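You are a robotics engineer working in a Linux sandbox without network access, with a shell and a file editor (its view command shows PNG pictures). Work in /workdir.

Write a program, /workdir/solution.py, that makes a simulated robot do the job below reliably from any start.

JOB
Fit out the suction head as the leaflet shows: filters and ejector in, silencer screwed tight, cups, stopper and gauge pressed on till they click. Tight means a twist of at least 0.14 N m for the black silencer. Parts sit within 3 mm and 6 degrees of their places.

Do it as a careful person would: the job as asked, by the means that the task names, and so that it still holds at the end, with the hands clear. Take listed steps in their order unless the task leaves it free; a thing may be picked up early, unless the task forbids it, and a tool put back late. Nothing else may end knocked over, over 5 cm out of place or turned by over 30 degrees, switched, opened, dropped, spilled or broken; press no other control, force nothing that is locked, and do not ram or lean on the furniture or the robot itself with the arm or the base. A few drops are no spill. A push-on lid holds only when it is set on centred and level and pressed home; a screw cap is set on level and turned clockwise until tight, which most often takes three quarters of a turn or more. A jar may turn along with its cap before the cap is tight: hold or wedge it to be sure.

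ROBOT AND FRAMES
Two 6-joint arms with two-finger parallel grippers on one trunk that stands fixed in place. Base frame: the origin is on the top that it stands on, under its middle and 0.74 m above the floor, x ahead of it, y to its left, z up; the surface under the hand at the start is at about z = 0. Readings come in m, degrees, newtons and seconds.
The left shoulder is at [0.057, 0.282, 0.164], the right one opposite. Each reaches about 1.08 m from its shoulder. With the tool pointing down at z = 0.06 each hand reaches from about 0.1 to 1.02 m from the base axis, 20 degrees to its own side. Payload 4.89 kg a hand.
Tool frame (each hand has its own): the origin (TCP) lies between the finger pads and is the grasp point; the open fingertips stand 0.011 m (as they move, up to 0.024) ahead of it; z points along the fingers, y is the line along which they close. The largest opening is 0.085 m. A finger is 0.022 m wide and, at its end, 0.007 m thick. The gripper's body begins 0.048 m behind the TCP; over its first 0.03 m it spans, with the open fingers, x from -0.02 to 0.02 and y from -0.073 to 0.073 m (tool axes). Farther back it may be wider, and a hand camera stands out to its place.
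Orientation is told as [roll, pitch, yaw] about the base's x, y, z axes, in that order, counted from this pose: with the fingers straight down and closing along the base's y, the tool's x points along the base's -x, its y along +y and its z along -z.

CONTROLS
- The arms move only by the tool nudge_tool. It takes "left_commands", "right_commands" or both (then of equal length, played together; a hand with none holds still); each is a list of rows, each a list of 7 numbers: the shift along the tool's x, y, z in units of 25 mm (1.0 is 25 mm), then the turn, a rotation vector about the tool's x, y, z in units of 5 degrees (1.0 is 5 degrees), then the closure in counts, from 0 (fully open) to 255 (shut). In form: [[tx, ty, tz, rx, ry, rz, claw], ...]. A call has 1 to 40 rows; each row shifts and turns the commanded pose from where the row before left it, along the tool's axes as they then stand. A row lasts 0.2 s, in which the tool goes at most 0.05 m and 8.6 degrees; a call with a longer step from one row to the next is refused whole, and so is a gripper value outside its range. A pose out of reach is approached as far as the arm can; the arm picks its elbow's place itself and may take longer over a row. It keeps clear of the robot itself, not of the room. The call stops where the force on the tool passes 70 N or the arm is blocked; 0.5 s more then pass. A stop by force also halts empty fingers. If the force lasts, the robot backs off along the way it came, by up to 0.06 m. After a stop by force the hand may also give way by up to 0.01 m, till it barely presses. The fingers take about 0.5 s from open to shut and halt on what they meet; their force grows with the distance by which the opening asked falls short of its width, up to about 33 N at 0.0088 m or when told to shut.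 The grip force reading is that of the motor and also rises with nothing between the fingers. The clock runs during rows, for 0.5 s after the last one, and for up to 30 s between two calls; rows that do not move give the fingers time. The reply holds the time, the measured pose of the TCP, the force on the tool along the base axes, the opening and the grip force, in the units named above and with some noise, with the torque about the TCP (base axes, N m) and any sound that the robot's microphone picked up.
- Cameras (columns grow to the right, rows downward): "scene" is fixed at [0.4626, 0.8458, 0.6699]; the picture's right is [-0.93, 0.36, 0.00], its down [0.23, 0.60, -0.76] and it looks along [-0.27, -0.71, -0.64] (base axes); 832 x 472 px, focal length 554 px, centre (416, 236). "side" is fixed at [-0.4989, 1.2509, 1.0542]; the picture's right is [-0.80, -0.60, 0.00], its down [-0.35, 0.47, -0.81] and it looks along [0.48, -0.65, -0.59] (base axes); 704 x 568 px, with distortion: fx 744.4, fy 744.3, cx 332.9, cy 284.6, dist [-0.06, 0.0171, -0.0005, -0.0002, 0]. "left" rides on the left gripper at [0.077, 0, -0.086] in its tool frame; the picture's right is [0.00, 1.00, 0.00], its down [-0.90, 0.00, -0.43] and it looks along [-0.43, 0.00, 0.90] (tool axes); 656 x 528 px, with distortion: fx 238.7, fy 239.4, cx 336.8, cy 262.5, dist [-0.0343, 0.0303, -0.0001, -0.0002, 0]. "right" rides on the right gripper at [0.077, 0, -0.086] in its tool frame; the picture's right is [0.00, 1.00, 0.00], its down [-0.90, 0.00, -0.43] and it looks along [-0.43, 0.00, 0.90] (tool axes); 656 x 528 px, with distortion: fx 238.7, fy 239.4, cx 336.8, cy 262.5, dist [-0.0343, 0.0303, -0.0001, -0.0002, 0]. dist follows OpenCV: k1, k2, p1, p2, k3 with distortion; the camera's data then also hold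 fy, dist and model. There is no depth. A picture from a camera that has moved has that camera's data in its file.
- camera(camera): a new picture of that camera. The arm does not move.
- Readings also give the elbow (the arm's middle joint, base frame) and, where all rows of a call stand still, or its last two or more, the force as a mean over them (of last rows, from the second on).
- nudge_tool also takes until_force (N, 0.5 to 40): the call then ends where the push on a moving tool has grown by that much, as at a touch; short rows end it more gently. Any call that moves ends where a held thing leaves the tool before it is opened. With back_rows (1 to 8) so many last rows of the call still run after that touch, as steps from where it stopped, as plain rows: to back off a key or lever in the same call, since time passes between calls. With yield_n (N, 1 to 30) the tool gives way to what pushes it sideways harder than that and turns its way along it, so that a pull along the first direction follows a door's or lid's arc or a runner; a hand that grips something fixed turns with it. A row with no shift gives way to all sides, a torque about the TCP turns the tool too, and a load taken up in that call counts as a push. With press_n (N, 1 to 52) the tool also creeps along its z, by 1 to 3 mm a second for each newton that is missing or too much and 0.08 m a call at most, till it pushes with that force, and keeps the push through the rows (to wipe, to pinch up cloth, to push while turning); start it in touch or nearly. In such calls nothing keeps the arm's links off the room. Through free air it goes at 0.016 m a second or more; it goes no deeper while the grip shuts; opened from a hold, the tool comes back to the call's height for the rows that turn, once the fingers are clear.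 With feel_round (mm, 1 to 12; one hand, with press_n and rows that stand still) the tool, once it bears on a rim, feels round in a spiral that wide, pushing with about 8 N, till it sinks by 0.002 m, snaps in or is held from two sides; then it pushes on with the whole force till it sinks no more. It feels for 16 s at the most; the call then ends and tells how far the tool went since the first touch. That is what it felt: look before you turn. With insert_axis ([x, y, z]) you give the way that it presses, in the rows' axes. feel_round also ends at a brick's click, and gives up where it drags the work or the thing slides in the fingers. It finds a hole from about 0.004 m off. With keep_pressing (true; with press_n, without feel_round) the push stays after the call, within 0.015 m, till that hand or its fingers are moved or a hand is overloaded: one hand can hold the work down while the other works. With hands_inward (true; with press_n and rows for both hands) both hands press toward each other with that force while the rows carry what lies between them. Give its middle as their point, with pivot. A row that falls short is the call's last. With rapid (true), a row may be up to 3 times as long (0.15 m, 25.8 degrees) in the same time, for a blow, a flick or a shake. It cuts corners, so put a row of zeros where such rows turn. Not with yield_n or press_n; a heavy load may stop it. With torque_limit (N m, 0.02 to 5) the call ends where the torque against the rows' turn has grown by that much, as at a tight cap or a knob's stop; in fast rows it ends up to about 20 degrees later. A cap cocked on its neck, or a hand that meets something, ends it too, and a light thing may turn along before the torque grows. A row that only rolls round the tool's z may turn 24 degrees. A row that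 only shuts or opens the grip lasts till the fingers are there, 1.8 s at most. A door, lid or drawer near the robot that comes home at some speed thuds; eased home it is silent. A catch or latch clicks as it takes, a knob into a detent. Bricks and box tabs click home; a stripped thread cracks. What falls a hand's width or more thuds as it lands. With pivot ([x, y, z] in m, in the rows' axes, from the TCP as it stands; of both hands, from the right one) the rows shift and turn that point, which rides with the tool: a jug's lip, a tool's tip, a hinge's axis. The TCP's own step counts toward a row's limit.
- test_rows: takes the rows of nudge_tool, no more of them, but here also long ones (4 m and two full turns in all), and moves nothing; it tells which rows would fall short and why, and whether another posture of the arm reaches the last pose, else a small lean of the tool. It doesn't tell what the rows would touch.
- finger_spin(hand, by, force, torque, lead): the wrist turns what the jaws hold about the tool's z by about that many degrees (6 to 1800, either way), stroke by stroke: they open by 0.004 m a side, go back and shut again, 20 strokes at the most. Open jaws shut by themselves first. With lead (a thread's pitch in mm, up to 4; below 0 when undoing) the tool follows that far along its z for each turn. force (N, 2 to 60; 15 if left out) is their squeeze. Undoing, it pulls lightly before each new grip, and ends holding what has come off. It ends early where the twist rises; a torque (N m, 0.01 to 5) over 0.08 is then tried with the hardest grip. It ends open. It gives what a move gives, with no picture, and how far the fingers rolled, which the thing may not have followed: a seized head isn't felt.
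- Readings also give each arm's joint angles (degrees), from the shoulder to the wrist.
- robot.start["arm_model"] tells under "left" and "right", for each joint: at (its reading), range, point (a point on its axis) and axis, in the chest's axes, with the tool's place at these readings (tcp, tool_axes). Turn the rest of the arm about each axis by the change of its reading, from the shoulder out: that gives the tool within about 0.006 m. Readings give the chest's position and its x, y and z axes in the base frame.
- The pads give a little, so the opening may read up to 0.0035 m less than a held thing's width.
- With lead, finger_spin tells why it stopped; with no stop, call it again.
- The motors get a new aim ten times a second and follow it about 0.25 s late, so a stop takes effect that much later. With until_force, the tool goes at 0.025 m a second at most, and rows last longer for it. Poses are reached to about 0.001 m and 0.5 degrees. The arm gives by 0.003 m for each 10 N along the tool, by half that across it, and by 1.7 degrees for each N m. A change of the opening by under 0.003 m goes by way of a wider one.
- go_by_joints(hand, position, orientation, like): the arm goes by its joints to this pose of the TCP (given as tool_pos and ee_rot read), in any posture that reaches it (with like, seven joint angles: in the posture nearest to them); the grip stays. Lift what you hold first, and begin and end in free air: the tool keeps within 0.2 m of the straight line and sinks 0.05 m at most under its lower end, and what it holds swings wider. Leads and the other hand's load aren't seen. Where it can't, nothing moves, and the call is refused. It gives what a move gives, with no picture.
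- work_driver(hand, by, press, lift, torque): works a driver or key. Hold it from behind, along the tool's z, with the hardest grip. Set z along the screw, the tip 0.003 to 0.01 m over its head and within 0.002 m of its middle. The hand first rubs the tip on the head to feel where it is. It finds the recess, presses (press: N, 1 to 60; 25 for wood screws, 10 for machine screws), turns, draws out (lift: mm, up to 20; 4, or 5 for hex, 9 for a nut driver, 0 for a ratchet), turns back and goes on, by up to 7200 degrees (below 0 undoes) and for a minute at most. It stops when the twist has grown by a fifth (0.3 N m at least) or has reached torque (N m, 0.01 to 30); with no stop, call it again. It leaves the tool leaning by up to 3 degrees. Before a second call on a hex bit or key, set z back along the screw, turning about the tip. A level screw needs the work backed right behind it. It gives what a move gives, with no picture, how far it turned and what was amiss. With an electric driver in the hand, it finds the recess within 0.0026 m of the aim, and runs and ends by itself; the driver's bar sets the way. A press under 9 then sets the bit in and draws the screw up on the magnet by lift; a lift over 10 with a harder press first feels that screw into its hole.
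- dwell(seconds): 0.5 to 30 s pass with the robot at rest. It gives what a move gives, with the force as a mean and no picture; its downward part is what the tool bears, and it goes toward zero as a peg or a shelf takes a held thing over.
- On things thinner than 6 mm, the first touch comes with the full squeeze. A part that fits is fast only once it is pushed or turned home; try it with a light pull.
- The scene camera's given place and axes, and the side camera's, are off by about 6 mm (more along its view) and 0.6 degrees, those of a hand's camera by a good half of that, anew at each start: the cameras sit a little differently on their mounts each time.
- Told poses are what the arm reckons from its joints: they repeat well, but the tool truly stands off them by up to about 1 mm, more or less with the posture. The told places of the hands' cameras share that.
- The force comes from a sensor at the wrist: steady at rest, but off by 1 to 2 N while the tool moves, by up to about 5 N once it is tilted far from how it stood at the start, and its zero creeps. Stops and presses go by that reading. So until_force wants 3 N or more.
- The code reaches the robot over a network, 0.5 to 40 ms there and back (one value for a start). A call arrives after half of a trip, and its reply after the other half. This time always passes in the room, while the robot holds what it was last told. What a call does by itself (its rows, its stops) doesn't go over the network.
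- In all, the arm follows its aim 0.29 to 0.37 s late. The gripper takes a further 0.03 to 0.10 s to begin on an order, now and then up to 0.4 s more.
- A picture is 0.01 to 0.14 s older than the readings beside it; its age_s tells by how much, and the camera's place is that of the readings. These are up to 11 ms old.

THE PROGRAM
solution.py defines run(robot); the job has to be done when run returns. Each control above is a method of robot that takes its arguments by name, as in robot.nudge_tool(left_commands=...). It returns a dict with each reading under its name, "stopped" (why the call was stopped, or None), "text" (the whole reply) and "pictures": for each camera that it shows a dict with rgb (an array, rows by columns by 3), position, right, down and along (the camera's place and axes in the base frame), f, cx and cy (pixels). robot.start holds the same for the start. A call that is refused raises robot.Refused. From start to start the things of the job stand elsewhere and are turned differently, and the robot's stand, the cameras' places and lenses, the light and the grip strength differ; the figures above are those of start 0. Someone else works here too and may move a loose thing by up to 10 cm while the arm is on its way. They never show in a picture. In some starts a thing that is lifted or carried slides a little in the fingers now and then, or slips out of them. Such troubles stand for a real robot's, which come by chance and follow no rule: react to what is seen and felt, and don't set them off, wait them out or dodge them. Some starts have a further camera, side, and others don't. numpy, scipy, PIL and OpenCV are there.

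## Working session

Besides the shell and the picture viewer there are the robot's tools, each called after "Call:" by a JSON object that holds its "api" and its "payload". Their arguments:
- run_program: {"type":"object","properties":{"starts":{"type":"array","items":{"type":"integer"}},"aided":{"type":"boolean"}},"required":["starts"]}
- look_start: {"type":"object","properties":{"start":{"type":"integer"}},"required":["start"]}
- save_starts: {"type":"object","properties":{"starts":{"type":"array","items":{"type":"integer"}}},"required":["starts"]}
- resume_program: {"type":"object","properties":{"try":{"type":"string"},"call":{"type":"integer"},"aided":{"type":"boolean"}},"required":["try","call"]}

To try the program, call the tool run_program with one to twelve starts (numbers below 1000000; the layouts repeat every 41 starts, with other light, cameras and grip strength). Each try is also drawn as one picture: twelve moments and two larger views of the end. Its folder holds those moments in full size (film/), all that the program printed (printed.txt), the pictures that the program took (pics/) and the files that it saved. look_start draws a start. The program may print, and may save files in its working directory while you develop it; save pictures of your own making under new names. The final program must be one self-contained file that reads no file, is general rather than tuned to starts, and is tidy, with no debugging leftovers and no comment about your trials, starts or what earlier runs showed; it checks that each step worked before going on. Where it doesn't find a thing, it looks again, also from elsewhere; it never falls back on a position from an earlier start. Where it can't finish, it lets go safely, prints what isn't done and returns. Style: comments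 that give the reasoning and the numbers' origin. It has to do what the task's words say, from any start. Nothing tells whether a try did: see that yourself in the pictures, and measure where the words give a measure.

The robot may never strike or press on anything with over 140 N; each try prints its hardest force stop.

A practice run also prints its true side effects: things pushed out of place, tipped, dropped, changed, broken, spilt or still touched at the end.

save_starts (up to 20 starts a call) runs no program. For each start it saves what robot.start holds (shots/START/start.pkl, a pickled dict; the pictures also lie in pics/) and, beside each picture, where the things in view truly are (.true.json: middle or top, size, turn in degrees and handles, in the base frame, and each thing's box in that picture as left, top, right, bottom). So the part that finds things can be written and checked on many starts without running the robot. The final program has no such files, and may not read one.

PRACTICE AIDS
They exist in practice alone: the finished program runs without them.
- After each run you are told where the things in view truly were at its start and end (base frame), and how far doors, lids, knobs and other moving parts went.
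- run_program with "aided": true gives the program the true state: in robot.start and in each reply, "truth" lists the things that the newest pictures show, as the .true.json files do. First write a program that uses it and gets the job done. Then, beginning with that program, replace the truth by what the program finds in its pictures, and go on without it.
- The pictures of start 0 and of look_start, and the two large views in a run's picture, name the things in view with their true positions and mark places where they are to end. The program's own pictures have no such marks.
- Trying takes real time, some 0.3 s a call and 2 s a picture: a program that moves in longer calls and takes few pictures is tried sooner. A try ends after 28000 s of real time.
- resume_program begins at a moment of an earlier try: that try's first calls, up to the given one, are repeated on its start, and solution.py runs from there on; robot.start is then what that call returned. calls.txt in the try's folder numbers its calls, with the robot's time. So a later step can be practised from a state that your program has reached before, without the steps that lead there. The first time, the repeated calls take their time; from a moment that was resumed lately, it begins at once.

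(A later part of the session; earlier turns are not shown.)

```bash
cd /workdir; sed -n 1,270p src/f_job.py
```

```text
# ------------------------------------------------------------------- the job

# Survey poses for the left hand, mirrored for the right: x, y, z and pitch. Between them they
# see all of the bench twice, and they stay above and before anything that stands on it.
SURVEY = ((0.40, 0.43, 0.28, 0), (0.37, 0.44, 0.24, 25), (0.50, 0.38, 0.30, 0), (0.42, 0.15, 0.26, 0),
          (0.25, 0.12, 0.26, 0), (0.33, 0.30, 0.24, 20))
# Calibration poses: yaw, shift along the head, and height. Opposite yaws tell the camera's offset
# from the head's place, the shifts its roll from the head's yaw, the heights its tilt.
CALIBRATION = ((-90, 0.06, 0.13), (-90, -0.06, 0.19), (0, -0.06, 0.19), (0, 0.06, 0.13),
               (90, 0.06, 0.19), (90, -0.06, 0.13), (180, -0.06, 0.13), (180, 0.06, 0.19))
CLOSE, FAR = 0.16, 0.27         # the camera's distance to judge a part, and to search
GIVE = 0.3 * MM                 # how far the arm yields to each newton


class Stuck(Exception):
    """The job cannot be finished."""


def count_at(spots, part):
    return sum(np.linalg.norm(part.centre - spot) < 0.015 for spot in spots)


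def between_pads(part, pose):
    """The part in the tool's frame, once the pads have centred it and squared it up."""
    part = part.to_local(pose)
    return Part(part.kind, part.centre * [1, 0, 1], unit(part.axis * [1, 0, 1]))


def persist(action, *arguments):
    """For an action that plans and goes: where a pose is refused, the next plan avoids it."""
    for _ in range(7):
        with contextlib.suppress(Refusal):
            return action(*arguments)
    return action(*arguments)


class Job:
    def __init__(self, robot):
        self.robot = robot
        self.arms = [Arm(robot, "left", 1), Arm(robot, "right", -1)]
        self.bench = Bench(self.arms)
        self.active = self.arms[0]
        self.lost = None            # where a part was last, before it was moved or fell
        self.unsearched = []        # where to look next for a missing part
        self.sweeps = 0             # how often the bench has been searched in this step
        self.unseen = []            # where a close look did not show the part, in this step
        self.tried = []             # where a part was seen but not yet lifted, in this step

    # Moving and looking

    def go(self, arm, pose):
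        """One arm works at a time, while the other rests."""
        other = self.bench.other(arm)
        if np.linalg.norm(other.pose.p - other.rest.p) > 0.02:
            self.active = other
            other.travel(other.rest, self.bench.solids() + arm.solids(arm.joints))
        self.active = arm
        arm.travel(pose, self.bench.solids() + other.solids(other.joints))

    def picture(self, arm):
        other = self.bench.other(arm)
        return View(self.robot.camera(camera=arm.name)["pictures"][arm.name], arm.camera, arm.pose, arm.gap,
                    TRUNK + arm.solids(arm.joints, 0)[:4] + other.solids(other.joints, 0),
                    () if arm.held else self.bench.screens)

    def pictures(self, arm, poses):
        """From as many of the poses as the arm can get to."""
        views = []
        for pose in poses:
            try:
                self.go(arm, pose)
                views.append(self.picture(arm))
            except Setback:
                self.recover()
        return views

    def look_at(self, spot, distance, first, like=DOWN):
        for arm in 3 * [first] + 2 * [self.bench.other(first)]:
            poses = self.bench.viewpoints(arm, spot, distance, like)
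            if poses:
                arm.opening = arm.WIDE
                views = self.pictures(arm, poses)
                if len(views) == 2:
                    return views
        raise Setback("there is no place to look from")

    def scan(self, views, spot, span, kinds=KINDS):
        """Bring the list of parts up to date round the spot; returns those seen."""
        bench, (low, high) = self.bench, self.bench.bounds()
        for part, view in itertools.product(bench.loose, views):
            # One that does not show where it should has gone, or never was there.
            middle = part.centre[None]
            if (part.fit > HUNCH and np.linalg.norm(part.centre - spot) < 1.5 * span and view.sees(middle)[0] > 0.9
                    and max(vote([view], colour, middle)[0] for colour in {*part.kind.pieces} - {"smooth"}) < 0.1
                    and not is_hidden(part.centre, view.pose.p, bench.solids(part))):
                bench.forget(part)
                bench.note([part._replace(fit=HUNCH)])
        seats = [bench.seat(kind, port, self.head_for(views)) for kind in kinds for port in bench.open_ports(kind)]
        parts = [seated(views, seat) for seat in seats if np.abs(seat.centre - spot).max() < span]
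        parts = [part for part in parts if part.fit > 0.45 and bench.port_under(part) is not None]
        return parts + find_parts(views, kinds, bench.supports, np.maximum(spot[:2] - span, low),
                                  np.minimum(spot[:2] + span, high), parts + list(bench.fitted.values()), 0.55)

    def head_for(self, views):
        return next(arm.head for arm in self.arms if arm.camera is views[0].camera)

    # Getting to know the bench

    def survey(self):
        bench, views = self.bench, []
        for arm in self.arms:
            # The hands start over the leaflet: back and up first, then aside.
            arm.slide(Pose(np.array([arm.pose.p[0] - 0.1, arm.pose.p[1], 0.36]), DOWN), ROW)
            arm.travel(arm.rest, TRUNK)
        for shift in np.array([(0, 0, 0), (-0.03, -0.06, -0.02)]):
            for arm in self.arms:
                views += self.pictures(arm, [Pose(([x, y, z] + shift) * [1, arm.side, 1], turn(Y, pitch) @ DOWN)
                                             for x, y, z, pitch in SURVEY])
            bench.head = find_head(views)
            if bench.head:
                break
        else:
            raise Stuck("the suction head is not in sight")
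        self.map_furniture(views)
        for arm in self.arms:
            views += self.calibrate(arm)
        bench.head = arm.head
        self.map_furniture(views)
        bench.supports += find_trays(views, bench.head)
        bench.note(find_parts(views, KINDS, bench.supports, *bench.bounds(), [], 0.5))

    def map_furniture(self, views):
        """Each thing found is masked in the pictures, since its colours would mislead."""
        bench = self.bench
        bench.screens, bench.supports = [], head_solids(bench.head)
        for find in (lambda: wall_solids(bench.head), lambda: find_leaflet(views, bench.head), lambda: find_bin(views)):
            bench.screens += find()
            for view in views:
                view.aim(bench.screens)

    def calibrate(self, arm):
        views = []
        for offset in (0.05, 0.08):     # the camera is 0.077 m behind the fingers
            poses = [Pose(self.bench.head.p + offset * heading(yaw) + [0, shift, height], turn(UP, yaw) @ DOWN)
                     for yaw, shift, height in CALIBRATION]
            poses = [pose for pose in poses if arm.reach(pose) is not None]
            views += self.pictures(arm, sorted(poses, key=lambda pose: arm.inverse(pose)[5]))
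            arm.head = calibrate(arm.camera, views, self.bench.head)
            if arm.head:
                return views
        raise Stuck(f"the {arm.name} camera cannot make out the head's bores")

    # Finding a part

    def plan_sweep(self, near):
        """Cover the bench in cells that one look takes in, outward from this place."""
        low, high = self.bench.bounds()
        spots = grid(np.linspace(low[0] + 0.11, high[0] - 0.1, 3), np.linspace(low[1] + 0.11, high[1] - 0.11, 6), [0.015])
        self.unsearched = sorted(spots[clearance(self.bench.screens + TRUNK, spots, 0.01) > 0],
                                 key=lambda spot: np.linalg.norm(spot - near))
        self.sweeps += 1

    def nearer(self, spot):
        """The arm on that side of the bench; in the middle, the one at work."""
        return self.active if abs(spot[1]) < 0.12 else self.arms[int(spot[1] < 0)]

    def failures_at(self, part):
        return 2 * count_at(self.unseen, part) + count_at(self.tried, part)

    def search(self, spot):
        """Look over the bench round a spot. Each sweep looks from another side."""
        try:
            views = self.look_at(spot, FAR, self.nearer(spot), turn(UP, 90 * self.sweeps) @ DOWN)
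        except Setback:
            return
        self.bench.note(self.scan(views, spot, 0.14))

    def candidate(self, kind):
        """The part to go for next, searching if none is known."""
        def cost(part):
            """Sure parts first, and of those the lying ones, while the head is still open."""
            return (self.failures_at(part) + 6 * max(0.45 - part.fit, 0) + 0.3 * (part.axis[2] > 0.7)
                    + np.linalg.norm(part.centre - self.active.pose.p))

        if self.lost is not None:
            self.search(self.lost * [1, 1, 0] + 0.015 * UP)
        while True:
            # What hardly fits or keeps failing has to wait till the bench has been searched for others.
            searched = self.sweeps - bool(self.unsearched)
            parts = [part for part in self.bench.loose if part.kind is kind and (part.fit >= HUNCH or searched)
                     and self.failures_at(part) < 4 * (1 + searched)]
            near, self.lost = self.active.pose.p if self.lost is None else self.lost, None
            if parts:
                return min(parts, key=cost)
            if self.unsearched:
                self.search(self.unsearched.pop(0))
            elif self.sweeps < 3:
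                self.plan_sweep(near)
            else:
                raise Stuck(f"no further {kind.name} is to be found")

    def inspect(self, kind):
        """A part of this kind as seen from close by just now."""
        bench = self.bench
        while True:
            part = self.candidate(kind)
            site, failures = bench.site(part, part, 2 * MM), self.failures_at(part)
            rough = plan_move(site, site, {arm: 0.3 * (arm is not self.active) for arm in self.arms})
            arm, like = (rough.arm, rough.pick.R) if rough else (self.nearer(part.centre), DOWN)
            self.unseen.append(part.centre)
            # Each further look at the same place is from another side.
            views = self.look_at(part.centre, CLOSE, arm, turn(UP, 50 * failures) @ like)
            bench.forget(part)
            found = [seen for seen in self.scan(views, part.centre, 0.06) if seen.fit > bench.CREDIBLE]
            bench.note(found)
            near = [seen for seen in found if seen.kind is kind and np.linalg.norm(seen.centre - part.centre) < 0.03]
            seen = min(near, key=lambda seen: np.linalg.norm(seen.centre - part.centre), default=part)
            bench.forget(seen)
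            if seen is part or bench.port_under(seen) is None:
                seen = identify(kind, views, seen.centre, bench.supports)
            if seen.fit > 1.5 * HUNCH and not bench.explains(seen, found):
                bench.note([seen])
                # A doubtful fit is taken only when the part has shown no better from other sides.
                if seen.fit > max(bench.CREDIBLE, 0.32 - 0.03 * failures):
                    self.unseen.pop()
                    return seen
            if part.fit > 0.4:      # it has been moved, and will not be far
                self.lost = part.centre

    # Handling it

    def approach(self, part):
        """Plan what to do with the part, and bring the fingers over it."""
        costs = {arm: 1.5 * (arm is not self.active) for arm in self.arms}
        plan = self.bench.plan(part, costs, count_at(self.tried, part) > 2)
        if plan is None:
            raise Setback(f"there is no way to get at that {part.kind.name}")
        arm, lower, above = plan.arm, lifted(plan.pick, 0.05), hover(plan.pick, part)
        arm.opening = SHUT if plan.aim == "shove" else part.kind.width + plan.play
        joints = arm.inverse(lower)
        clear = joints is not None and arm.room(joints, self.bench.solids(), arm.hand()) > 0.015
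        self.go(arm, lower if clear else above)
        arm.free_height = above.p[2]
        return plan

    def descend(self, arm, pose):
        """Feel down to the pose. Should the part not be had from there, the next try differs."""
        arm.refused.append(pose)
        touched = arm.feel(pose, 5, 0.005)
        if np.linalg.norm(arm.pose.p - pose.p) > 3 * MM:
            raise Setback("the fingers could not get down to the part")
        return touched

    def shove(self, part, plan):
        arm = plan.arm
        self.descend(arm, plan.pick)
        arm.feel(plan.goal, 10, 0.003)
        self.bench.forget(part)
        self.lost = part.centre + arm.pose.p - plan.pick.p
        arm.slide(hover(arm.pose, part))

    def grip(self, part, plan):
        arm, kind = plan.arm, part.kind
        if self.descend(arm, plan.pick):
            arm.slide(lifted(arm.pose, 3 * MM))
        arm.set_fingers(0)
        if abs(arm.gap - kind.width) > 0.2 * kind.width + 2 * MM:
            raise Setback(f"the fingers did not close on the {kind.name}")
```

```bash
cd /workdir; sed -n 270,510p src/f_job.py
```

```text
            raise Setback(f"the fingers did not close on the {kind.name}")
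        arm.held = between_pads(part, arm.pose)
        arm.refused.pop()
        self.bench.forget(part)

    def check_hold(self, arm):
        """See whether the part has slid or turned between the pads.

        Only a clear picture of another pose overrules the old one. A thin part lies too deep in
        the pads' shade for that, and has to find its way by feel.
        """
        if arm.held.kind.width < 14 * MM:
            return
        held, view = arm.held.to_world(arm.pose), self.picture(arm)
        outlines = Outlines(held.kind, [view], held.centre, 12 * MM)
        best = outlines.fit([held], 0.4 * MM, 1, FINE, arm.pose)[1][0]
        slides = np.array([(0, 0, 0), (0, 0, 5), (4, 0, 0), (-4, 0, 0)]) * MM @ arm.pose.R.T
        for leans, tilt in (([0], 1), ([0, -15, 15], (10, 1))):
            starts = [Part(held.kind, held.centre + slide, turn(arm.pose.R[:, 1], lean) @ held.axis)
                      for slide in slides for lean in leans]
            parts, scores = outlines.fit(starts, np.array([1, 0.3, 1]) * MM, tilt, np.r_[COARSE[3:], FINE], arm.pose)
            seen = outlines.rated(parts[scores.argmax()])
            # A lit end over a shaded side looks like the whole part seen end on.
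            end_on = abs(seen.axis @ unit(seen.centre - view.pose.p)) > 0.9
            if seen.fit > 0.45 and scores.max() > 1.15 * best and not end_on:
                best, arm.held = scores.max(), between_pads(seen, arm.pose)

    def bring(self, arm, goal):
        """Carry the part over its goal, and return the pose that puts it there."""
        # The hold is never quite as planned, and fingers that touch down a little early do no harm.
        pose = self.bench.site(goal, None, 2.5 * MM).best(arm.held, PLAYS[1], arm)[1]
        if pose is None:
            raise Setback(f"the {goal.kind.name} cannot be put there as it is held")
        self.go(arm, hover(pose, goal))
        self.check_hold(arm)
        return aligned(pose, arm.held, goal)

    def let_go(self, arm, zero):
        """Take the load off first, or the fingers would jump forward as they open."""
        part = arm.held.to_world(arm.pose)
        if arm.force[2] > zero + 2:
            arm.follow([arm.pose.moved((arm.force[2] - zero - 1) * GIVE * UP)])
        arm.held = None
        arm.set_fingers(arm.gap + PLAYS[1])
        arm.slide(hover(arm.pose, part))

    def set_down(self, arm, goal):
        pose = persist(self.bring, arm, goal)
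        arm.slide(pose.moved(0.025 * UP))
        zero = arm.force[2]
        arm.feel(pose.moved(0.006 * UP), 3, 0.004) or arm.feel(pose.moved(-6 * MM * UP), 3, 0.0015)
        self.bench.note([goal._replace(fit=1.0)])
        self.let_go(arm, zero)

    def put_aside(self, arm):
        """Set the held part down in the open: standing if possible, else lying, else as it is held."""
        bench = self.bench
        spots = list(bench.free_spots(arm.pose.p * [1, 1, 0], None))
        for axis, spot in itertools.product([UP, X, Y, -X, -Y, arm.pose.R @ arm.held.axis], spots):
            goal = resting(arm.held.kind, spot, axis)
            if bench.site(goal, None, 2.5 * MM).best(arm.held, PLAYS[1], arm)[1]:
                return self.set_down(arm, goal)
        raise Setback(f"there is no place for the {arm.held.kind.name}")

    def insert(self, arm, port):
        """Lower the part into its port, feeling round for the way in if it meets the rim."""
        kind = arm.held.kind
        pose = persist(self.bring, arm, self.bench.seat(kind, port, arm.head))
        if kind.fixing == "screw" and (angle(arm.held.axis, -UP) > 4 or abs(arm.held.centre[0]) > 3 * MM):
            raise Setback("the silencer has slid off the fingers' axis")
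        inside = max([kind.seat + kind.rim] + [part.at(part.kind.length)[2]
                                               for (_, at), part in self.bench.fitted.items() if at == port])
        arm.slide(pose.moved((inside - kind.seat + 7 * MM) * UP))
        zero, arm.heard = arm.force[2], ""

        def entered():
            """A thread begins 5 mm over the seat and a catch lower; a rim is 11 mm over it or more."""
            return arm.pose.p[2] < pose.p[2] + 7 * MM or "snap" in arm.heard

        arm.feel(pose.moved(-3 * MM * UP), 4, 0.002)
        for width in (4, 6):
            if not entered():
                arm.follow([arm.pose] * 5, press_n=12, feel_round=width, insert_axis=list(map(float, -arm.pose.R[2])))
        if not entered():
            raise Setback(f"the {kind.name} did not find its way in")
        self.fasten(arm, pose, zero)

    def fasten(self, arm, pose, zero):
        """Press or screw home what is held in its port, and let go. pose is the tool's once it is home."""
        kind = arm.held.kind
        if kind.fixing == "screw":
            return self.screw(arm, pose)
        for force in (15, 25) if kind.fixing == "click" else ():        # a catch takes at 4 to 8 N
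            if "snap" not in arm.heard:
                arm.feel(arm.pose.moved((pose.p[2] - arm.pose.p[2] - (force + 15) * GIVE) * UP), force, 0.001)
        if kind.fixing == "click" and "snap" not in arm.heard:
            # It may have clicked before, unheard. Then it holds against a light pull.
            if not arm.feel(arm.pose.moved(10 * MM * UP), 4, 0.001):
                raise Setback(f"the {kind.name} does not click")
        self.let_go(arm, zero)

    def screw(self, arm, pose):
        """Turn the silencer till it is tight: 0.2 N m leaves a margin over the 0.14 asked for."""
        held, arm.held, tight, rolled = arm.held, None, False, 0
        for _ in range(4):      # three turns of its 1.5 mm thread bring it home
            if not tight:
                reply = arm.read(self.robot.finger_spin(hand=arm.name, by=720, force=20, torque=0.2, lead=1.5))
                tight = "torque asked for" in (reply["stopped"] or "")
                rolled += reply.get("fingers rolled", 0)
        arm.opening = arm.gap
        if tight and rolled < 360 and arm.pose.p[2] > pose.p[2] + 2 * MM:
            arm.read(self.robot.finger_spin(hand=arm.name, by=-720, force=30, lead=-1.5))
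            arm.set_fingers(0)
            arm.held = held
            raise Setback("the silencer has jammed high on its thread")
        arm.slide(hover(arm.pose, held.to_world(pose)))
        if not tight:
            self.bench.note([held.to_world(pose)._replace(fit=1.0)])
            raise Setback("the silencer does not get tight")

    def sits(self, views, kind, port):
        """Whether the pictures show the part down in its place, to 2.5 mm and 5 degrees."""
        seat = self.bench.seat(kind, port, self.head_for(views))
        seen = seated(views, seat)
        if kind.fixing == "drop":       # nothing was felt to take hold, and it might lie across the port
            rival = identify(kind, views, seat.centre, self.bench.supports)
            if rival.fit > seen.fit and self.bench.port_under(rival) != port:
                return False
        return seen.fit > 0.3 and angle(seen.axis, UP) < 5 and np.linalg.norm(seen.centre - seat.centre) < 2.5 * MM

    def confirm(self, kind, port, views):
        """Enter the part as fitted if these views, or else two more, show it so."""
        bench, seat = self.bench, self.bench.seat(kind, port, self.bench.head)
        if not (views and self.sits(views, kind, port)):
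            bench.fitted[kind, port] = seat         # as an obstacle
            try:
                views = self.look_at(seat.centre, CLOSE, self.active, self.active.pose.R)
            finally:
                del bench.fitted[kind, port]
            if not self.sits(views, kind, port):
                seen = [part for part in self.scan(views, seat.centre, 0.08, [kind]) if part.fit > bench.CREDIBLE]
                bench.note(seen)
                self.lost = None if seen else seat.centre
                raise Setback(f"the {kind.name} does not sit in its place")
        bench.fitted[kind, port] = seat
        bench.loose = [part for part in bench.loose if not seat.contains(part.centre)]

    def fit_one(self, kind):
        """Fit a part of this kind, or bring one a step nearer to that."""
        part = self.inspect(kind)
        port = self.bench.port_under(part)
        self.tried.append(part.centre)
        if port is not None and kind.fixing == "drop" and count_at(self.tried, part) < 2:
            return self.confirm(kind, port, [])
        plan = persist(self.approach, part)
        arm = plan.arm
        if plan.aim == "shove":
            return self.shove(part, plan)
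        self.grip(part, plan)
        if plan.aim == "fasten":
            arm.heard = ""
            self.fasten(arm, aligned(arm.pose, arm.held, self.bench.seat(kind, port, arm.head)), arm.force[2])
        else:
            arm.slide(hover(plan.pick, part))
            self.tried = [spot for spot in self.tried if not count_at([spot], part)]
            if plan.aim != "fit":
                return self.set_down(arm, plan.goal) if plan.aim == "turn" else self.put_aside(arm)
            self.insert(arm, plan.goal)
        self.confirm(kind, plan.goal, [] if kind.fixing == "drop" else [self.picture(arm)])

    def recover(self):
        """Bring the working hand back to free air, empty."""
        arm = self.active
        if arm.has_lost():
            arm.held, self.lost = None, arm.pose.p
        if not arm.held and not arm.opening:
            arm.set_fingers(min(arm.gap + PLAYS[1], arm.WIDE))
        if arm.pose.p[2] < arm.free_height - 2 * MM:
            arm.feel(lifted(arm.pose, arm.free_height - arm.pose.p[2]), 20, 0.005)
        if arm.held:
            self.put_aside(arm)

    def attempt(self, action, *arguments):
        """Do it; after a setback, get ready to go on."""
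        try:
            return action(*arguments)
        except Setback as setback:
            print(f"Setback: {setback}.")
        for _ in range(3):
            try:
                return self.recover()
            except Setback as setback:
                print(f"Setback: {setback}.")

    def do_steps(self):
        for kind, ports in STEPS:
            self.unsearched, self.sweeps, self.unseen, self.tried = [], 0, [], []
            for arm in self.arms:
                arm.refused = []
            for _ in range(4 * len(ports) + 16):
                if self.bench.open_ports(kind):
                    self.attempt(self.fit_one, kind)
            if self.bench.open_ports(kind):
                raise Stuck(f"a {kind.name} could not be fitted")

    def review(self):
        """Look at all that shows on the head once more: a later step may have upset it."""
        bench = self.bench
        for ports in ((END_PORT, PLAIN_PORT, BRASS_PORT), (3, 4, 5, 6, 7, 8)):
            middle = bench.head.to_world([*PORTS[list(ports), :2].mean(0), 0.06])
            views = self.look_at(middle, CLOSE + 0.03, self.active)
            for kind, port in list(bench.fitted):
                if port in ports and kind.fixing != "drop":
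                    self.attempt(self.confirm, kind, port, views)

    def work(self):
        self.survey()
        self.do_steps()
        self.attempt(self.review)
        self.do_steps()

    def finish(self):
        self.attempt(self.recover)
        self.attempt(self.go, self.active, self.active.rest)
        left = [f"{len(self.bench.open_ports(kind))} x {kind.name}" for kind in KINDS if self.bench.open_ports(kind)]
        print("Not done: " + ", ".join(left) + "." if left else "Done: all parts are fitted.")


def run(robot):
    job = Job(robot)
    try:
        job.work()
    except (Stuck, Setback, robot.Refused) as reason:
        print(f"Giving up: {reason}.")
    job.finish()
```

```bash
cd /workdir; sed -n 1,290p src/b_vision.py
```

```text
# -------------------------------------------------------------------- seeing

# Hue and least strength of each paint against the bench's grey, in the plane of
# log(red / green) and log(blue / green), as measured: direction, leeway, strength.
PAINTS = {"blue": (150, 22, 0.4), "orange": (-47, 16, 0.45), "red": (-5, 18, 0.45),
          "green": (-143, 25, 0.35), "brass": (-76, 13, 0.4), "navy": (105, 20, 0.3)}


def ramp(value, low, high):
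    return np.clip((value - low) / (high - low), 0, 1)


def blur(image, sigma):
    return cv2.GaussianBlur(image, (0, 0), sigma)


def sample(image, pixels):
    """Interpolate between the pixels. Masks are kept in bytes to save memory, and read from 0 to 1."""
    values = map_coordinates(image, [pixels[..., 1], pixels[..., 0]], np.float32, order=1, mode="nearest")
    return values / 255 if image.dtype == np.uint8 else values


class Camera:
    """What is learnt about one hand camera: how it sits on its mount, and its colour cast."""

    def __init__(self):
        self.offset = np.zeros(6)       # shift and rotation vector, in its own axes
        self.casts = []


class View:
    """One picture, with the camera's place and the fingers masked."""

    def __init__(self, picture, camera, tool, gap, arms, screens=()):
        self.camera, self.tool, self.gap, self.arms = camera, tool, gap, arms
        self.rgb = picture["rgb"]
        self.told = Pose(np.array(picture["position"]), Rotation.from_matrix(
            np.column_stack([picture["right"], picture["down"], picture["along"]])).as_matrix())
        self.focal = np.array([picture["f"], picture.get("fy", picture["f"])])
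        self.middle = np.array([picture["cx"], picture["cy"]])
        self.dist = np.array(picture.get("dist", np.zeros(5)), float)
        log = self.logs()
        upper = log[:len(log) // 2:2, ::2].reshape(-1, 3)      # mostly bench, no fingers
        camera.casts.append(np.median(upper - upper[:, 1:2], axis=0))
        self.light = log[..., 1] - np.float32(np.percentile(upper[:, 1], 65))      # 0 on the lit bench
        self.aim(screens)

    def logs(self):
        return np.log(blur(self.rgb.astype(np.float32), 0.8) + 4)

    def aim(self, screens=()):
        """Take on the camera's calibration, and mask the gripper and these solids."""
        self.pose = self.placed(self.camera.offset)
        self.cache = {}
        rows, columns = self.rgb.shape[:2]
        rays = self.rays(grid(np.arange(1.5, rows, 4), np.arange(1.5, columns, 4))[:, ::-1])
        hidden = rays[:, 2] > -0.3          # too flat to show the bench
        for solid in [*screens, *self.arms]:
            hidden |= solid.meets(self.pose.p, rays, 4 * MM)
        hidden = cv2.resize(hidden.reshape(len(range(2, rows, 4)), -1).astype(np.uint8), (columns, rows))
        hidden[:3] = hidden[:, :3] = hidden[:, -3:] = 1
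        for low, high in finger_boxes(self.gap):
            corners = self.tool.to_world(grid(*zip(low, high)) * MM)
            cv2.fillConvexPoly(hidden, cv2.convexHull(self.project(corners).astype(np.int32)), 1)
        hidden[int(self.project(self.tool.to_world(-0.03 * UP))[1]):] = 1
        self.open = 255 * (1 - cv2.dilate(hidden, np.ones((3, 3))))

    def placed(self, offset):
        return Pose(self.told.to_world(offset[:3]), self.told.R @ Rotation.from_rotvec(offset[3:]).as_matrix())

    def project(self, points, pose=None):
        q = (pose or self.pose).to_local(points)
        depth = np.maximum(q[..., 2], 1e-4)
        x, y = np.clip(q[..., 0] / depth, -2, 2), np.clip(q[..., 1] / depth, -2, 2)
        k1, k2, p1, p2, k3 = self.dist
        r = x * x + y * y
        return self.middle + self.focal * np.stack([x * k + 2 * p1 * x * y + p2 * (r + 2 * x * x),
                                                    y * k + 2 * p2 * x * y + p1 * (r + 2 * y * y)], -1)

    def rays(self, pixels):
        if not len(pixels):
            return np.zeros((0, 3))
        flat = ((pixels - self.middle) / self.focal).reshape(-1, 1, 2)
        flat = cv2.undistortPoints(flat, np.eye(3), self.dist).reshape(-1, 2)
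        return unit(np.column_stack([flat, np.ones(len(flat))]) @ self.pose.R.T)

    def grain(self, point):
        """The size of a pixel at that point, were it in the middle of the picture."""
        return np.linalg.norm(point - self.pose.p, axis=-1) / self.focal[0]

    def sees(self, points):
        return sample(self.open, self.project(points))

    def paint(self, colour):
        """For each pixel, how much it looks like that colour."""
        if colour == "lit":
            return self.paint("white")
        if colour not in self.cache:
            log = self.logs() - np.median(self.camera.casts, axis=0).astype(np.float32)
            red, blue = log[..., 0] - log[..., 1], log[..., 2] - log[..., 1]
            light, strength = self.light, np.hypot(red, blue)
            plain = 1 - ramp(strength, 0.25, 0.35)
            if colour == "white":       # filters, dial and paper are 0.18 warmer; sunlit bench 0.09
                halo = cv2.dilate(ramp(strength, 0.3, 0.4) * (red > blue), np.ones((5, 5)))
                shade = median_filter((red - blue)[::6, ::6], 11).clip(-0.1, 0)     # up to 0.1 colder
                warmth = red - blue - cv2.resize(shade, light.shape[::-1])
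                value = ramp(warmth, 0.02, 0.16) * ramp(light, -1.1, -0.8) * (1 - halo)
            elif colour == "black":     # the silencer is 1.1 darker than the bench, a tray 0.6
                value = ramp(-light, 0.55, 1.1) * plain
            elif colour == "smooth":    # the silencer's top, which may shine; grain makes edges of 0.1
                value = ramp(-self.edges()[3], -0.3, -0.15) * plain
            elif colour == "bore":      # darker than all round it, even in deep shade
                value = ramp(blur(light, 5) - light, 0.05, 0.35) * plain
            elif colour == "grey":      # the trays are also 0.1 colder
                value = ramp(blue - red - 0.15 * light, 0.08, 0.16) * plain
            else:
                hue, leeway, least = PAINTS[colour]
                off = np.abs((np.degrees(np.arctan2(blue, red)) - hue + 180) % 360 - 180)
                value = ramp(-off, -leeway - 5, -leeway + 5) * ramp(strength, least - 0.2, least + 0.1)
            self.cache[colour] = (255 * value).astype(np.uint8)
        return self.cache[colour]

    def edges(self):
        """Every colour edge to a part of a pixel, its normal and strength, and the map of strengths."""
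        if "edges" not in self.cache:
            red, green, blue = np.moveaxis(np.sqrt(self.rgb.astype(np.float32) + 4), 2, 0)
            # Colour is grainier than brightness, so it is smoothed more.
            layers = [blur((red + green + blue) / 3, 0.6), blur(red - blue, 1.1),
                      blur(green - (red + blue) / 2, 1.1)]
            gy, gx = np.gradient(np.array(layers), axis=(1, 2))
            xx, xy, yy = (gx * gx).sum(0), (gx * gy).sum(0), (gy * gy).sum(0)
            strength = np.sqrt((xx + yy) / 2 + np.hypot((xx - yy) / 2, xy))
            rows, columns = np.nonzero((strength > 0.07) & (self.open > 0))
            way = 0.5 * np.arctan2(2 * xy, xx - yy)[rows, columns]
            pixels, normals = np.column_stack([columns, rows]), np.column_stack([np.cos(way), np.sin(way)])
            before, here, after = (sample(strength, pixels + k * normals) for k in (-1, 0, 1))
            peak = (here > before) & (here >= after)
            shift = (before - after)[peak] / (before - 2 * here + after)[peak] / 2
            self.cache["edges"] = (np.float32(pixels[peak] + shift[:, None] * normals[peak]), normals[peak],
                                   here[peak], np.float16(strength))
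        return self.cache["edges"]

    def outline(self, colour):
        """Lines of sight along the borders of that colour, and a pixel further out."""
        if ("outline", colour) not in self.cache:
            pixels, normals, strengths, _ = self.edges()
            pixels, normals = np.vstack([pixels, pixels]), np.vstack([normals, -normals])
            inside, outside = (sample(self.paint(colour), pixels + k * normals) for k in (-2, 2))
            step = sample(self.light, pixels + 2 * normals) - sample(self.light, pixels - 2 * normals)
            if colour == "black":       # against a tray in shadow only the step in brightness tells
                border = (inside > 0.15) & (step > 0.15)
            elif colour == "smooth":
                border = (np.tile(strengths, 2) > 0.15) & (sample(self.paint(colour), pixels - 4 * normals) > 0.7)
            elif colour == "lit":
                border = (inside > 0.35) & (step < -0.05)
            elif colour == "white":     # a shaded side keeps little of its colour
                border = (inside > 0.2) & (outside < 0.5 * inside)
            else:
                border = (inside > 0.35) & (outside < inside - 0.25)
            pixels, normals = pixels[border], normals[border]
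            self.cache["outline", colour] = np.float32([self.rays(pixels), self.rays(pixels + normals)])
        return self.cache["outline", colour]


def votes(views, colours, points):
    """How far the views agree that there is each colour at each point; near views count more."""
    flat = points.reshape(-1, 3)
    totals, weights = np.zeros((len(colours), len(flat)), np.float32), np.zeros(len(flat), np.float32)
    for view in views:
        pixels = view.project(flat)
        seen = np.flatnonzero((pixels > 0).all(1) & (pixels < view.open.shape[::-1]).all(1))
        weight = sample(view.open, pixels[seen]) * (MM / view.grain(flat[seen])) ** 2
        seen, weight = seen[weight > 0], weight[weight > 0]
        weights[seen] += weight
        totals[:, seen] += weight * np.array([sample(view.paint(colour), pixels[seen]) for colour in colours])
    return (totals / (weights + 0.05)).reshape(len(colours), *points.shape[:-1])


def vote(views, colour, points):
    return votes(views, [colour], points)[0]


# ------------------------------------------------------------- fixed things

def locate(score, guess, spans, fine=1):
    """The (x, y, yaw) near guess that score likes best: a grid, then finer ones round its best."""
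    best, spans, steps = np.array(guess, float), np.array(spans, float), np.array([0.012, 0.012, 6]) / fine
    while steps[0] > 0.5 * MM:
        trials = best + grid(*[np.arange(-(s // d), s // d + 1) * d for s, d in zip(spans, steps)])
        yaw = np.radians(trials[:, 2:])

        def lay(points):
            x, y, z = np.asarray(points).T
            return np.stack([trials[:, :1] + x * np.cos(yaw) - y * np.sin(yaw),
                             trials[:, 1:2] + x * np.sin(yaw) + y * np.cos(yaw), z + 0 * yaw], -1)

        scores = score(lay)
        best, spans, steps = trials[scores.argmax()], steps * 1.01, steps / 2
    return on_bench(*best), scores.max()


def border(half, height, count=7):
    """Points round a rectangle."""
    along = np.linspace(-0.9, 0.9, count)
    points = np.vstack([grid([-1, 1], along), grid(along, [-1, 1])]) * half
    return np.column_stack([points, np.full(len(points), height)]) * MM


class Chart:
    """The vote for one colour over the whole bench at one height, for quick look-up."""
    CELL = 2 * MM
    XS, YS = np.arange(0, 0.76, CELL), np.arange(-0.8, 0.8, CELL)

    def __init__(self, views, colour, height):
        self.points = grid(self.XS, self.YS, [height])
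        self.image = vote(views, colour, self.points).reshape(len(self.XS), -1)

    def __call__(self, points):
        return sample(self.image, (points[..., 1::-1] - [self.YS[0], self.XS[0]]) / self.CELL)

    def densest(self, radius):
        return self.points[blur(self.image, radius / self.CELL).argmax()]

    def clear(self, solid, margin=0.0):
        self.image[solid.distance(self.points).reshape(self.image.shape) < margin] = 0


def find_head(views):
    """By its brass port and the pattern of dark bores round it; None if it is not in sight."""
    brass, best = Chart(views, "brass", 0.047), (None, 0.2)
    rims = (PORTS[:, None, :3] + ring(0.009, 6)).reshape(-1, 3)
    for _ in range(3):
        spot = brass.densest(0.006)
        brass.clear(rod(spot - UP, spot + UP, 0.03))
        # View by view, as the cameras are not calibrated yet and disagree by a bore's width.
        for view in (view for view in views if view.sees(spot[None])[0] > 0.5):
            def contrast(lay):
                bore, rim = (sample(view.light, view.project(lay(at))) for at in (PORTS[:, :3], rims))
                darker = np.median(rim.reshape(len(rim), -1, 6), axis=2) - bore
                return (darker.clip(0, 0.5) * view.sees(lay(PORTS[:, :3]))).mean(1)

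            found = locate(contrast, [*(spot - PORTS[BRASS_PORT, :3])[:2], 0], [0.013, 0.013, 15], fine=4)
            best = max(best, found, key=lambda pair: pair[1])
    return best[0]


def find_leaflet(views, head):
    """Paper just inside the sheet's foot and sides, and none just outside."""
    def rim(inset):
        top = LEAFLET_TOP * np.array([[0.04], [0.1], [0.16], [0.22], [0.3], [0.4]])
        front = (inset * unit(LEAFLET_TOP) if inset > 0 else inset * X) + np.outer(np.linspace(-190, 190, 12), Y)
        return np.vstack([front] + [top + side * (LEAFLET_HALF - inset) * Y for side in (-1, 1)]) * MM

    inside, outside = np.vstack([rim(3), rim(12)]), np.vstack([rim(-3), rim(-12)])
    pose, score = locate(lambda lay: vote(views, "white", lay(inside)).mean(1)
                         - vote(views, "white", lay(outside)).mean(1), [head.p[0] + 0.24, head.p[1], 0], [0.06, 0.22, 13])
    return leaflet_solids(pose) if score > 0.1 else []


def find_bin(views):
    """Dark blue just inside its foot and the rims of its sides, and none just outside."""
    def rim(inset):
        sides = grid(np.linspace(-0.6, 0.6, 5) * BIN_HALF[0], [-1, 1], [BIN_TOP - 6]) * [1, BIN_HALF[1] - inset, 1]
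        return np.vstack([border(BIN_HALF - inset, 3, 5), sides * MM])

    spot = Chart(views, "navy", 0.03).densest(0.04)
    views = [view for view in views if view.sees(spot + ring(0.07, 6)).any()]
    inside, outside = rim(7), rim(-5)
    pose, score = locate(lambda lay: vote(views, "navy", lay(inside)).mean(1)
                         - vote(views, "navy", lay(outside)).mean(1), [*spot[:2], 0], [0.08, 0.06, 48])
    return [box(pose, (*-BIN_HALF, 0), (*BIN_HALF, BIN_TOP))] if score > 0.1 else []


def find_trays(views, head):
    """Each tray's grey rectangle. Shadows blur that, so the sockets are placed by their bores."""
    grey, bores = Chart(views, "grey", TRAY_TOP), Chart(views, "bore", 0.021)
    grey.clear(head_solids(head)[0], 2 * MM)
    solids = []
    for tray in (SOCKET_TRAY, PEG_TRAY):
        half, pegs = np.array(tray[0]), np.array(tray[1])[:, :3] * MM
        inside = np.vstack([border(half - inset, 0) for inset in (3, 12, 35)])
        outside = np.vstack([border(half + outset, 0) for outset in (3, 12)])
        pose, score = locate(lambda lay: grey(lay(inside)).mean(1) - grey(lay(outside)).mean(1),
                             [*grey.densest(0.05)[:2], 0], [0.08, 0.1, 90])
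        if score > 0.3:
            if tray is SOCKET_TRAY:
                spots = (pegs[:, None] + ring(2 * MM, 4)).reshape(-1, 3)
```

```bash
cd /workdir; sed -n 290,560p src/b_vision.py
```

```text
                spots = (pegs[:, None] + ring(2 * MM, 4)).reshape(-1, 3)
                pose = max((locate(lambda lay: bores(lay(spots)).mean(1), [*pose.p[:2], yaw_of(pose) + flip],
                                   [0.03, 0.03, 10], fine=3) for flip in (0, 180)), key=lambda pair: pair[1])[0]
            solids += tray_solids(pose, tray)
            grey.clear(solids[-1 - len(pegs)], 0.01)
    return solids


def bore_pixel(view, centre, radius, search):
    """Where a bore's middle shows in the picture, from the edge of its dark disc; or None."""
    light, around = blur(view.rgb[..., :2].mean(2, np.float32), 0.5) + 4, ring(1, 24)

    def at(points):
        return sample(light, view.project(points))

    span = np.arange(-search, search + 1e-6, 0.5 * MM)
    trials = (centre + grid(span, span, [0]))[:, None]
    contrast = np.log(at(trials + around * (radius + 1.2 * MM)) / at(trials + around * (radius - 1.2 * MM)))
    contrast = contrast.clip(-1, 0.5).mean(1)
    centre, radii = trials[contrast.argmax(), 0], radius + np.arange(-1.5, 1.51, 0.1) * MM
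    if contrast.max() < 0.25 or view.sees(centre + around * 2 * radius).min() < 1:
        return None
    circle, step = np.column_stack([around[:, :2], np.ones(24)]), 0.4 * MM * around[:, None]
    for _ in range(2):
        spokes = centre + around[:, None] * radii[:, None]
        found, weight = radii[(at(spokes + step) - at(spokes - step)).argmax(1)], np.ones(24)
        for _ in range(5):
            fit = np.linalg.lstsq(circle * weight[:, None], found * weight, rcond=None)[0]
            weight = 1 / np.hypot(1, (found - circle @ fit) / (0.25 * MM))
        centre = centre + [fit[0], fit[1], 0]
    return view.project(centre)


def calibrate(camera, views, head):
    """Fit the camera's mount and the head's place together to the bores, seen from all round.

    Returns the head as this arm reckons places, or None if the fit is poor.
    """
    spread = np.array([3 * MM] * 3 + [np.radians(0.35)] * 3)     # the mount's stated error
    x = np.r_[head.p[:2], yaw_of(head), camera.offset]
    for search in (12 * MM, 2 * MM):
        seen = [(view, port[:3], bore_pixel(view, on_bench(*x[:3]).to_world(port[:3]), port[3], search))
                for view in views for port in PORTS]
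        seen = [item for item in seen if item[2] is not None]
        if len(seen) < 12:
            return None

        def errors(x):
            head = on_bench(*x[:3])
            pixels = [view.project(head.to_world(port), view.placed(x[3:])) - pixel for view, port, pixel in seen]
            return np.r_[np.ravel(pixels) / 0.25, x[3:] / spread]

        x = least_squares(errors, x, loss="soft_l1", x_scale=np.r_[MM, MM, 0.3, spread]).x
        camera.offset = x[3:]
        for view in views:
            view.aim()
    return on_bench(*x[:3]) if np.median(np.abs(errors(x))) < 2.5 else None


# --------------------------------------------------------------- loose parts

class Outlines:
    """The borders of one kind's colours near a spot, in several views, to fit its pose to."""

    def __init__(self, kind, views, spot, leeway, seated=False):
        self.kind, self.views, self.spot, self.faces = kind, views, spot, kind.faces(seated)
        self.lines, sources = [], []
        for colour, face in self.faces.items():
            rows = []
            for number, view in enumerate(views):
                rays, beyond = view.outline(colour)
                near = np.linalg.norm(np.cross(rays, spot - view.pose.p), axis=1) < kind.radius + leeway
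                eye = np.tile([*view.pose.p, view.grain(spot)], (near.sum(), 1))
                rows.append(np.column_stack([eye, rays[near], beyond[near]]))
                sources += [number] * near.sum()
            self.lines.append((face, np.vstack(rows)))
        self.grain = np.concatenate([lines[:, 3] for _, lines in self.lines])
        self.source = np.eye(len(views))[sources]       # which view each line comes from

    def misses(self, centres, axes, beyond=False):
        """In pixels, one row for each pose."""
        return np.hstack([face.miss(centres, axes, lines[:, :3], lines[:, 7:] if beyond else lines[:, 4:7])
                          for face, lines in self.lines]) / self.grain

    def weights(self, centres, axes, scale):
        """A border counts where it lies near the part's own and faces the same way."""
        misses = self.misses(centres, axes)
        outward = self.misses(centres, axes, True) - misses > 0.15
        return misses, outward / (1 + (misses / scale) ** 2) ** 2

    def fit(self, starts, shift, tilt, scales, frame=BASE):
        """Refine each start by robust Gauss-Newton steps, and return the parts and their scores.

        shift and tilt are how far the truth may lie from a start: along the frame's axes,
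        and in degrees about the frame's y and the axis square to it. With no tilt given, a
        part only turns about the vertical. There is a step for each of the scales, which
        tell in mm how far off a border may lie and still count.
        """
        centres, axes = np.array([p.centre for p in starts]), np.array([p.axis for p in starts])
        lever, nudge = 15 * MM, 0.25 * MM
        prior = 0.5 / np.r_[np.ones(3) * shift, np.radians(np.ones(2) * (tilt or 60)) * lever] ** 2
        gone = np.zeros((len(starts), 5))
        for scale in scales:
            sides = np.array([across(axis) for axis in axes @ frame.R]) @ frame.R.T
            tips = np.stack([np.cross(sides, axes), sides] if tilt else [np.cross(UP, axes), 0 * axes], 1) / lever
            misses, weights = self.weights(centres, axes, np.maximum(scale * MM / self.grain, 0.8))
            slopes = [self.misses(centres + nudge * way, axes) for way in frame.R.T]
            slopes += [self.misses(centres, unit(axes + nudge * tips[:, k])) for k in (0, 1)]
            slopes = (np.stack(slopes, -1) - misses[..., None]) / nudge
            weighted = np.swapaxes(slopes * weights[..., None], 1, 2)
            normal = weighted @ slopes + np.diag(prior + 0.5 / MM ** 2)
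            step = -np.linalg.solve(normal, weighted @ misses[..., None] + (prior * gone)[..., None])[..., 0]
            gone += step
            centres = centres + step[:, :3] @ frame.R.T
            axes = unit(axes + step[:, 3:4] * tips[:, 0] + step[:, 4:] * tips[:, 1])
        # The roots favour a pose that suits all views over one that suits only one of them.
        weights = self.weights(centres, axes, np.maximum(scale * MM / self.grain, 1))[1]
        scores = np.sqrt(weights @ self.source).sum(1) ** 2
        return [Part(self.kind, *pose) for pose in zip(centres, axes)], scores

    def rated(self, part):
        """The part with its fit: the share of its border found, times that of its colour.

        That is taken over the two best views, as it may be hidden in others.
        """
        centre, axis = part.centre[None], part.axis[None]
        found = self.weights(centre, axis, 1.5)[1] @ self.source
        fits = []
        for view, border_found in zip(self.views, found[0]):
            grain = view.grain(part.centre)
            span = np.arange(-1.5 * self.kind.radius // grain, 1.5 * self.kind.radius / grain + 1)
            pixels = view.project(part.centre) + grid(span, span)
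            pixels = pixels[sample(view.open, pixels) > 0.5]
            rays, length, filled, area = view.rays(pixels), 0, 0, 0
            inner = np.zeros(len(rays), bool)
            for colour, face in reversed(self.faces.items()):
                if colour == "black" and self.kind is GAUGE and not inner.any():
                    border_found *= 0.5     # with dial and stem hidden, it could be any black thing
                misses = face.miss(centre, axis, view.pose.p[None], rays)[0] / grain
                mine = (misses < -0.7) & ~inner
                paint = sample(view.paint(colour), pixels[mine])
                if colour == "smooth":      # its rim may not show, but nothing may show inside it
                    border_found *= np.mean(np.r_[1, sample(view.paint(colour), pixels[misses < -3])]) ** 3
                    paint = np.ones(len(paint))
                else:
                    length += (np.abs(misses) < 0.5).sum()
                # In full light black plastic is only 0.75 darker than the bench.
                filled += np.minimum(paint * (2 if colour == "black" else 1), 1).sum()
                if colour == "white":       # a piece of the dial has white all round it, a filter has not
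                    beside = sample(view.paint(colour), pixels[np.abs(misses - 3) < 1])
                    filled *= 1 - 0.8 * ramp(beside.sum() / max(len(beside), 1), 0.12, 0.4)
                area += mine.sum()
                inner |= misses < 1
            fits.append(min(border_found / max(length, 12), 1) * filled / max(area, 1))
        return part._replace(fit=np.mean(np.sqrt(sorted(fits)[-2:])) ** 2)


COARSE, FINE = np.geomspace(4, 1, 7), np.geomspace(1.5, 0.4, 8)
HUNCH = 0.1         # from this fit on, a spot of colour is worth a closer look


def contact(part, supports):
    """How far the part is from what bears it, and whether it leans on something raised."""
    skin = part.skin()
    gaps = clearance(supports, skin, 0.01)
    return gaps.min(), np.ptp(skin[gaps < max(gaps.min(), 0) + 2.5 * MM, 2]) > 4.5 * MM


def groove(part, views):
    """How much the shading along an ejector breaks where its groove should be."""
    heights, total = np.arange(18.5, 25.6, 0.5) * MM, 0
    for view in views:
        facing = unit(np.cross(part.axis, np.cross(view.pose.p - part.centre, part.axis)))
        lines = np.array([[part.at(h) + part.kind.width / 2 * turn(part.axis, aside) @ facing for h in heights]
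                          for aside in range(-45, 46, 15)])
        shade = sample(view.logs().mean(2), view.project(lines)).mean(0)
        total += view.sees(lines).min() * np.std(shade - np.linspace(shade[0], shade[-1], len(shade)))
    return total


def identify(kind, views, spot, supports, sure=1.0):
    """The pose of a part of this kind near the spot.

    Most parts stand, so that is tried first, and taken at once if it fits better than sure.
    """
    outlines = Outlines(kind, views, spot, 10 * MM)
    if len(outlines.grain) < 10:
        return resting(kind, spot * [1, 1, 0])
    levels = [z for z in (0, TRAY_TOP, PLATE_TOP)
              if z == 0 or any(solid.distance(np.r_[spot[:2], z - MM]) < kind.radius for solid in supports)]

    def borne(parts):
        """Nothing floats or is sunk into what bears it, beyond the cameras' error."""
        return 1 - 0.5 * ramp(np.abs([contact(part, supports)[0] for part in parts]), 2.5 * MM, 5.5 * MM)

    def on_flat(centres, axes, scales):
        """Fit parts that keep their tilt, each from each level."""
        starts = [resting(kind, np.r_[centre[:2], z], axis) for centre, axis in zip(centres, axes) for z in levels]
        parts, scores = outlines.fit(starts, np.array([20, 20, 0.7]) * MM, None, scales)
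        return parts, scores * borne(parts)

    def leaders(parts, scores):
        """The borders that a pose explains are one half of the evidence, its fit the other."""
        return [(scores[i] * part.fit, part) for i in np.argsort(-scores)[:3] for part in [outlines.rated(parts[i])]]

    entries = leaders(*on_flat([spot], [UP], np.r_[COARSE, FINE]))
    if entries[0][1].fit < sure:
        axes = [UP, -UP] + [tilted(heading(h), tilt) for tilt in (45, 90) for h in range(0, 360, 30)]
        level = levels[-1] if spot[2] > PLATE_TOP else 0
        free, scores = outlines.fit([resting(kind, np.r_[spot[:2], level], axis) for axis in axes], 20 * MM, 60, COARSE)
        free = [free[i] for i in np.argsort(-scores * borne(free))[:4]]
        # The two ends of a part look much alike, so each pose is also tried end for end.
        free, scores = outlines.fit(free + [part._replace(axis=-part.axis) for part in free], 20 * MM, 60, FINE)
        # A free pose takes up more of the errors, so it has to fit clearly better than one that
        # rests on a flat surface: the more so if there is nothing for it to lean on.
        entries += leaders(free, scores * borne(free) * [0.85 if contact(part, supports)[1] else 0.5 for part in free])
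        near = [(spot, -UP)] + [(part.centre, tilted(part.axis, tilt)) for part in free for tilt in kind.rests
                                if abs(angle(part.axis, UP) - tilt) < 30]
        flat, scores = on_flat(*zip(*near), np.r_[COARSE[2:], FINE])
        entries += leaders(flat, scores * [1 if part.axis[2] > 0.99 else 0.92 for part in flat])
    part = max(entries, key=lambda entry: entry[0])[1]
    if kind is EJECTOR:     # its outline is the same both ways; if in doubt, it is not upside down
        part = max(part, part._replace(axis=-part.axis), key=lambda part: groove(part, views) * 1.5 ** part.axis[2])
    gap, leaning = contact(part, supports)
    part = part._replace(fit=part.fit * borne([part])[0])
    return part if leaning or abs(gap) > 3 * MM else part.moved(-gap * UP)


def seated(views, seat):
    """The part as it shows if it stands in its port, home or not."""
    outlines = Outlines(seat.kind, views, seat.centre, 12 * MM, seated=True)
    if len(outlines.grain) < 10:
        return seat
    parts, scores = outlines.fit([seat.moved(rise * UP) for rise in (0, 5 * MM, 12 * MM)],
                                 np.array([0.5, 0.5, 5]) * MM, 1, np.r_[COARSE[3:], FINE])
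    return outlines.rated(parts[scores.argmax()])


def find_parts(views, kinds, supports, low, high, known, sure):
    """The parts of these kinds between two corners of the bench, the best fitting first."""
    xs, ys = np.arange(low[0], high[0], 2 * MM), np.arange(low[1], high[1], 2 * MM)
    heights = np.array([7, 14, 22, 30, 42, 54, 66]) * MM
    points = grid(heights, xs, ys)[:, [1, 2, 0]].reshape(len(heights), len(xs), -1, 3)
    colours = [colour for colour in ("blue", "orange", "green", "red", "black", "lit")
               if any(colour in kind.pieces for kind in kinds)]
    found = []
    for colour, layers in zip(colours, np.stack([votes(views, colours, layer) for layer in points], 1)):
        alike = [kind for kind in kinds if colour in kind.pieces]
        # A part's middle shows in its colour from all sides, and so does only that point.
        width = min(kind.width for kind in alike)
        scores = np.array([blur(layer, width / 8 / MM) for layer in layers])
        scores -= grey_opening(scores, (1, 23, 23))        # light and shade are wider than any part
        peaks = (scores == maximum_filter(scores, (13, 7, 7))) & (scores > 0.2)
        peaks[peaks] = clearance(supports, points[peaks].reshape(-1, 3), 0.01) > 0 if peaks.any() else []
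        tries = 3 + sum(COUNTS[kind] for kind in alike)
        for spot in points[peaks][np.argsort(-scores[peaks])]:
            if tries and not any(part.contains(spot) for part in known + [p for p in found if p.fit > 0.5]):
                near = sorted(views, key=lambda view: view.grain(spot) + 1 - view.sees(spot[None])[0])[:4]
                found += [identify(kind, near, spot, supports, sure) for kind in alike]
                tries -= 1
    parts = []
    for part in sorted(found, key=lambda part: -part.fit):
        rivals = [other for other in parts if other.kind is part.kind or other.fit > part.fit + 0.05]
        if not any(other.contains(part.centre) for other in known + rivals):
            parts.append(part)
    return parts
```

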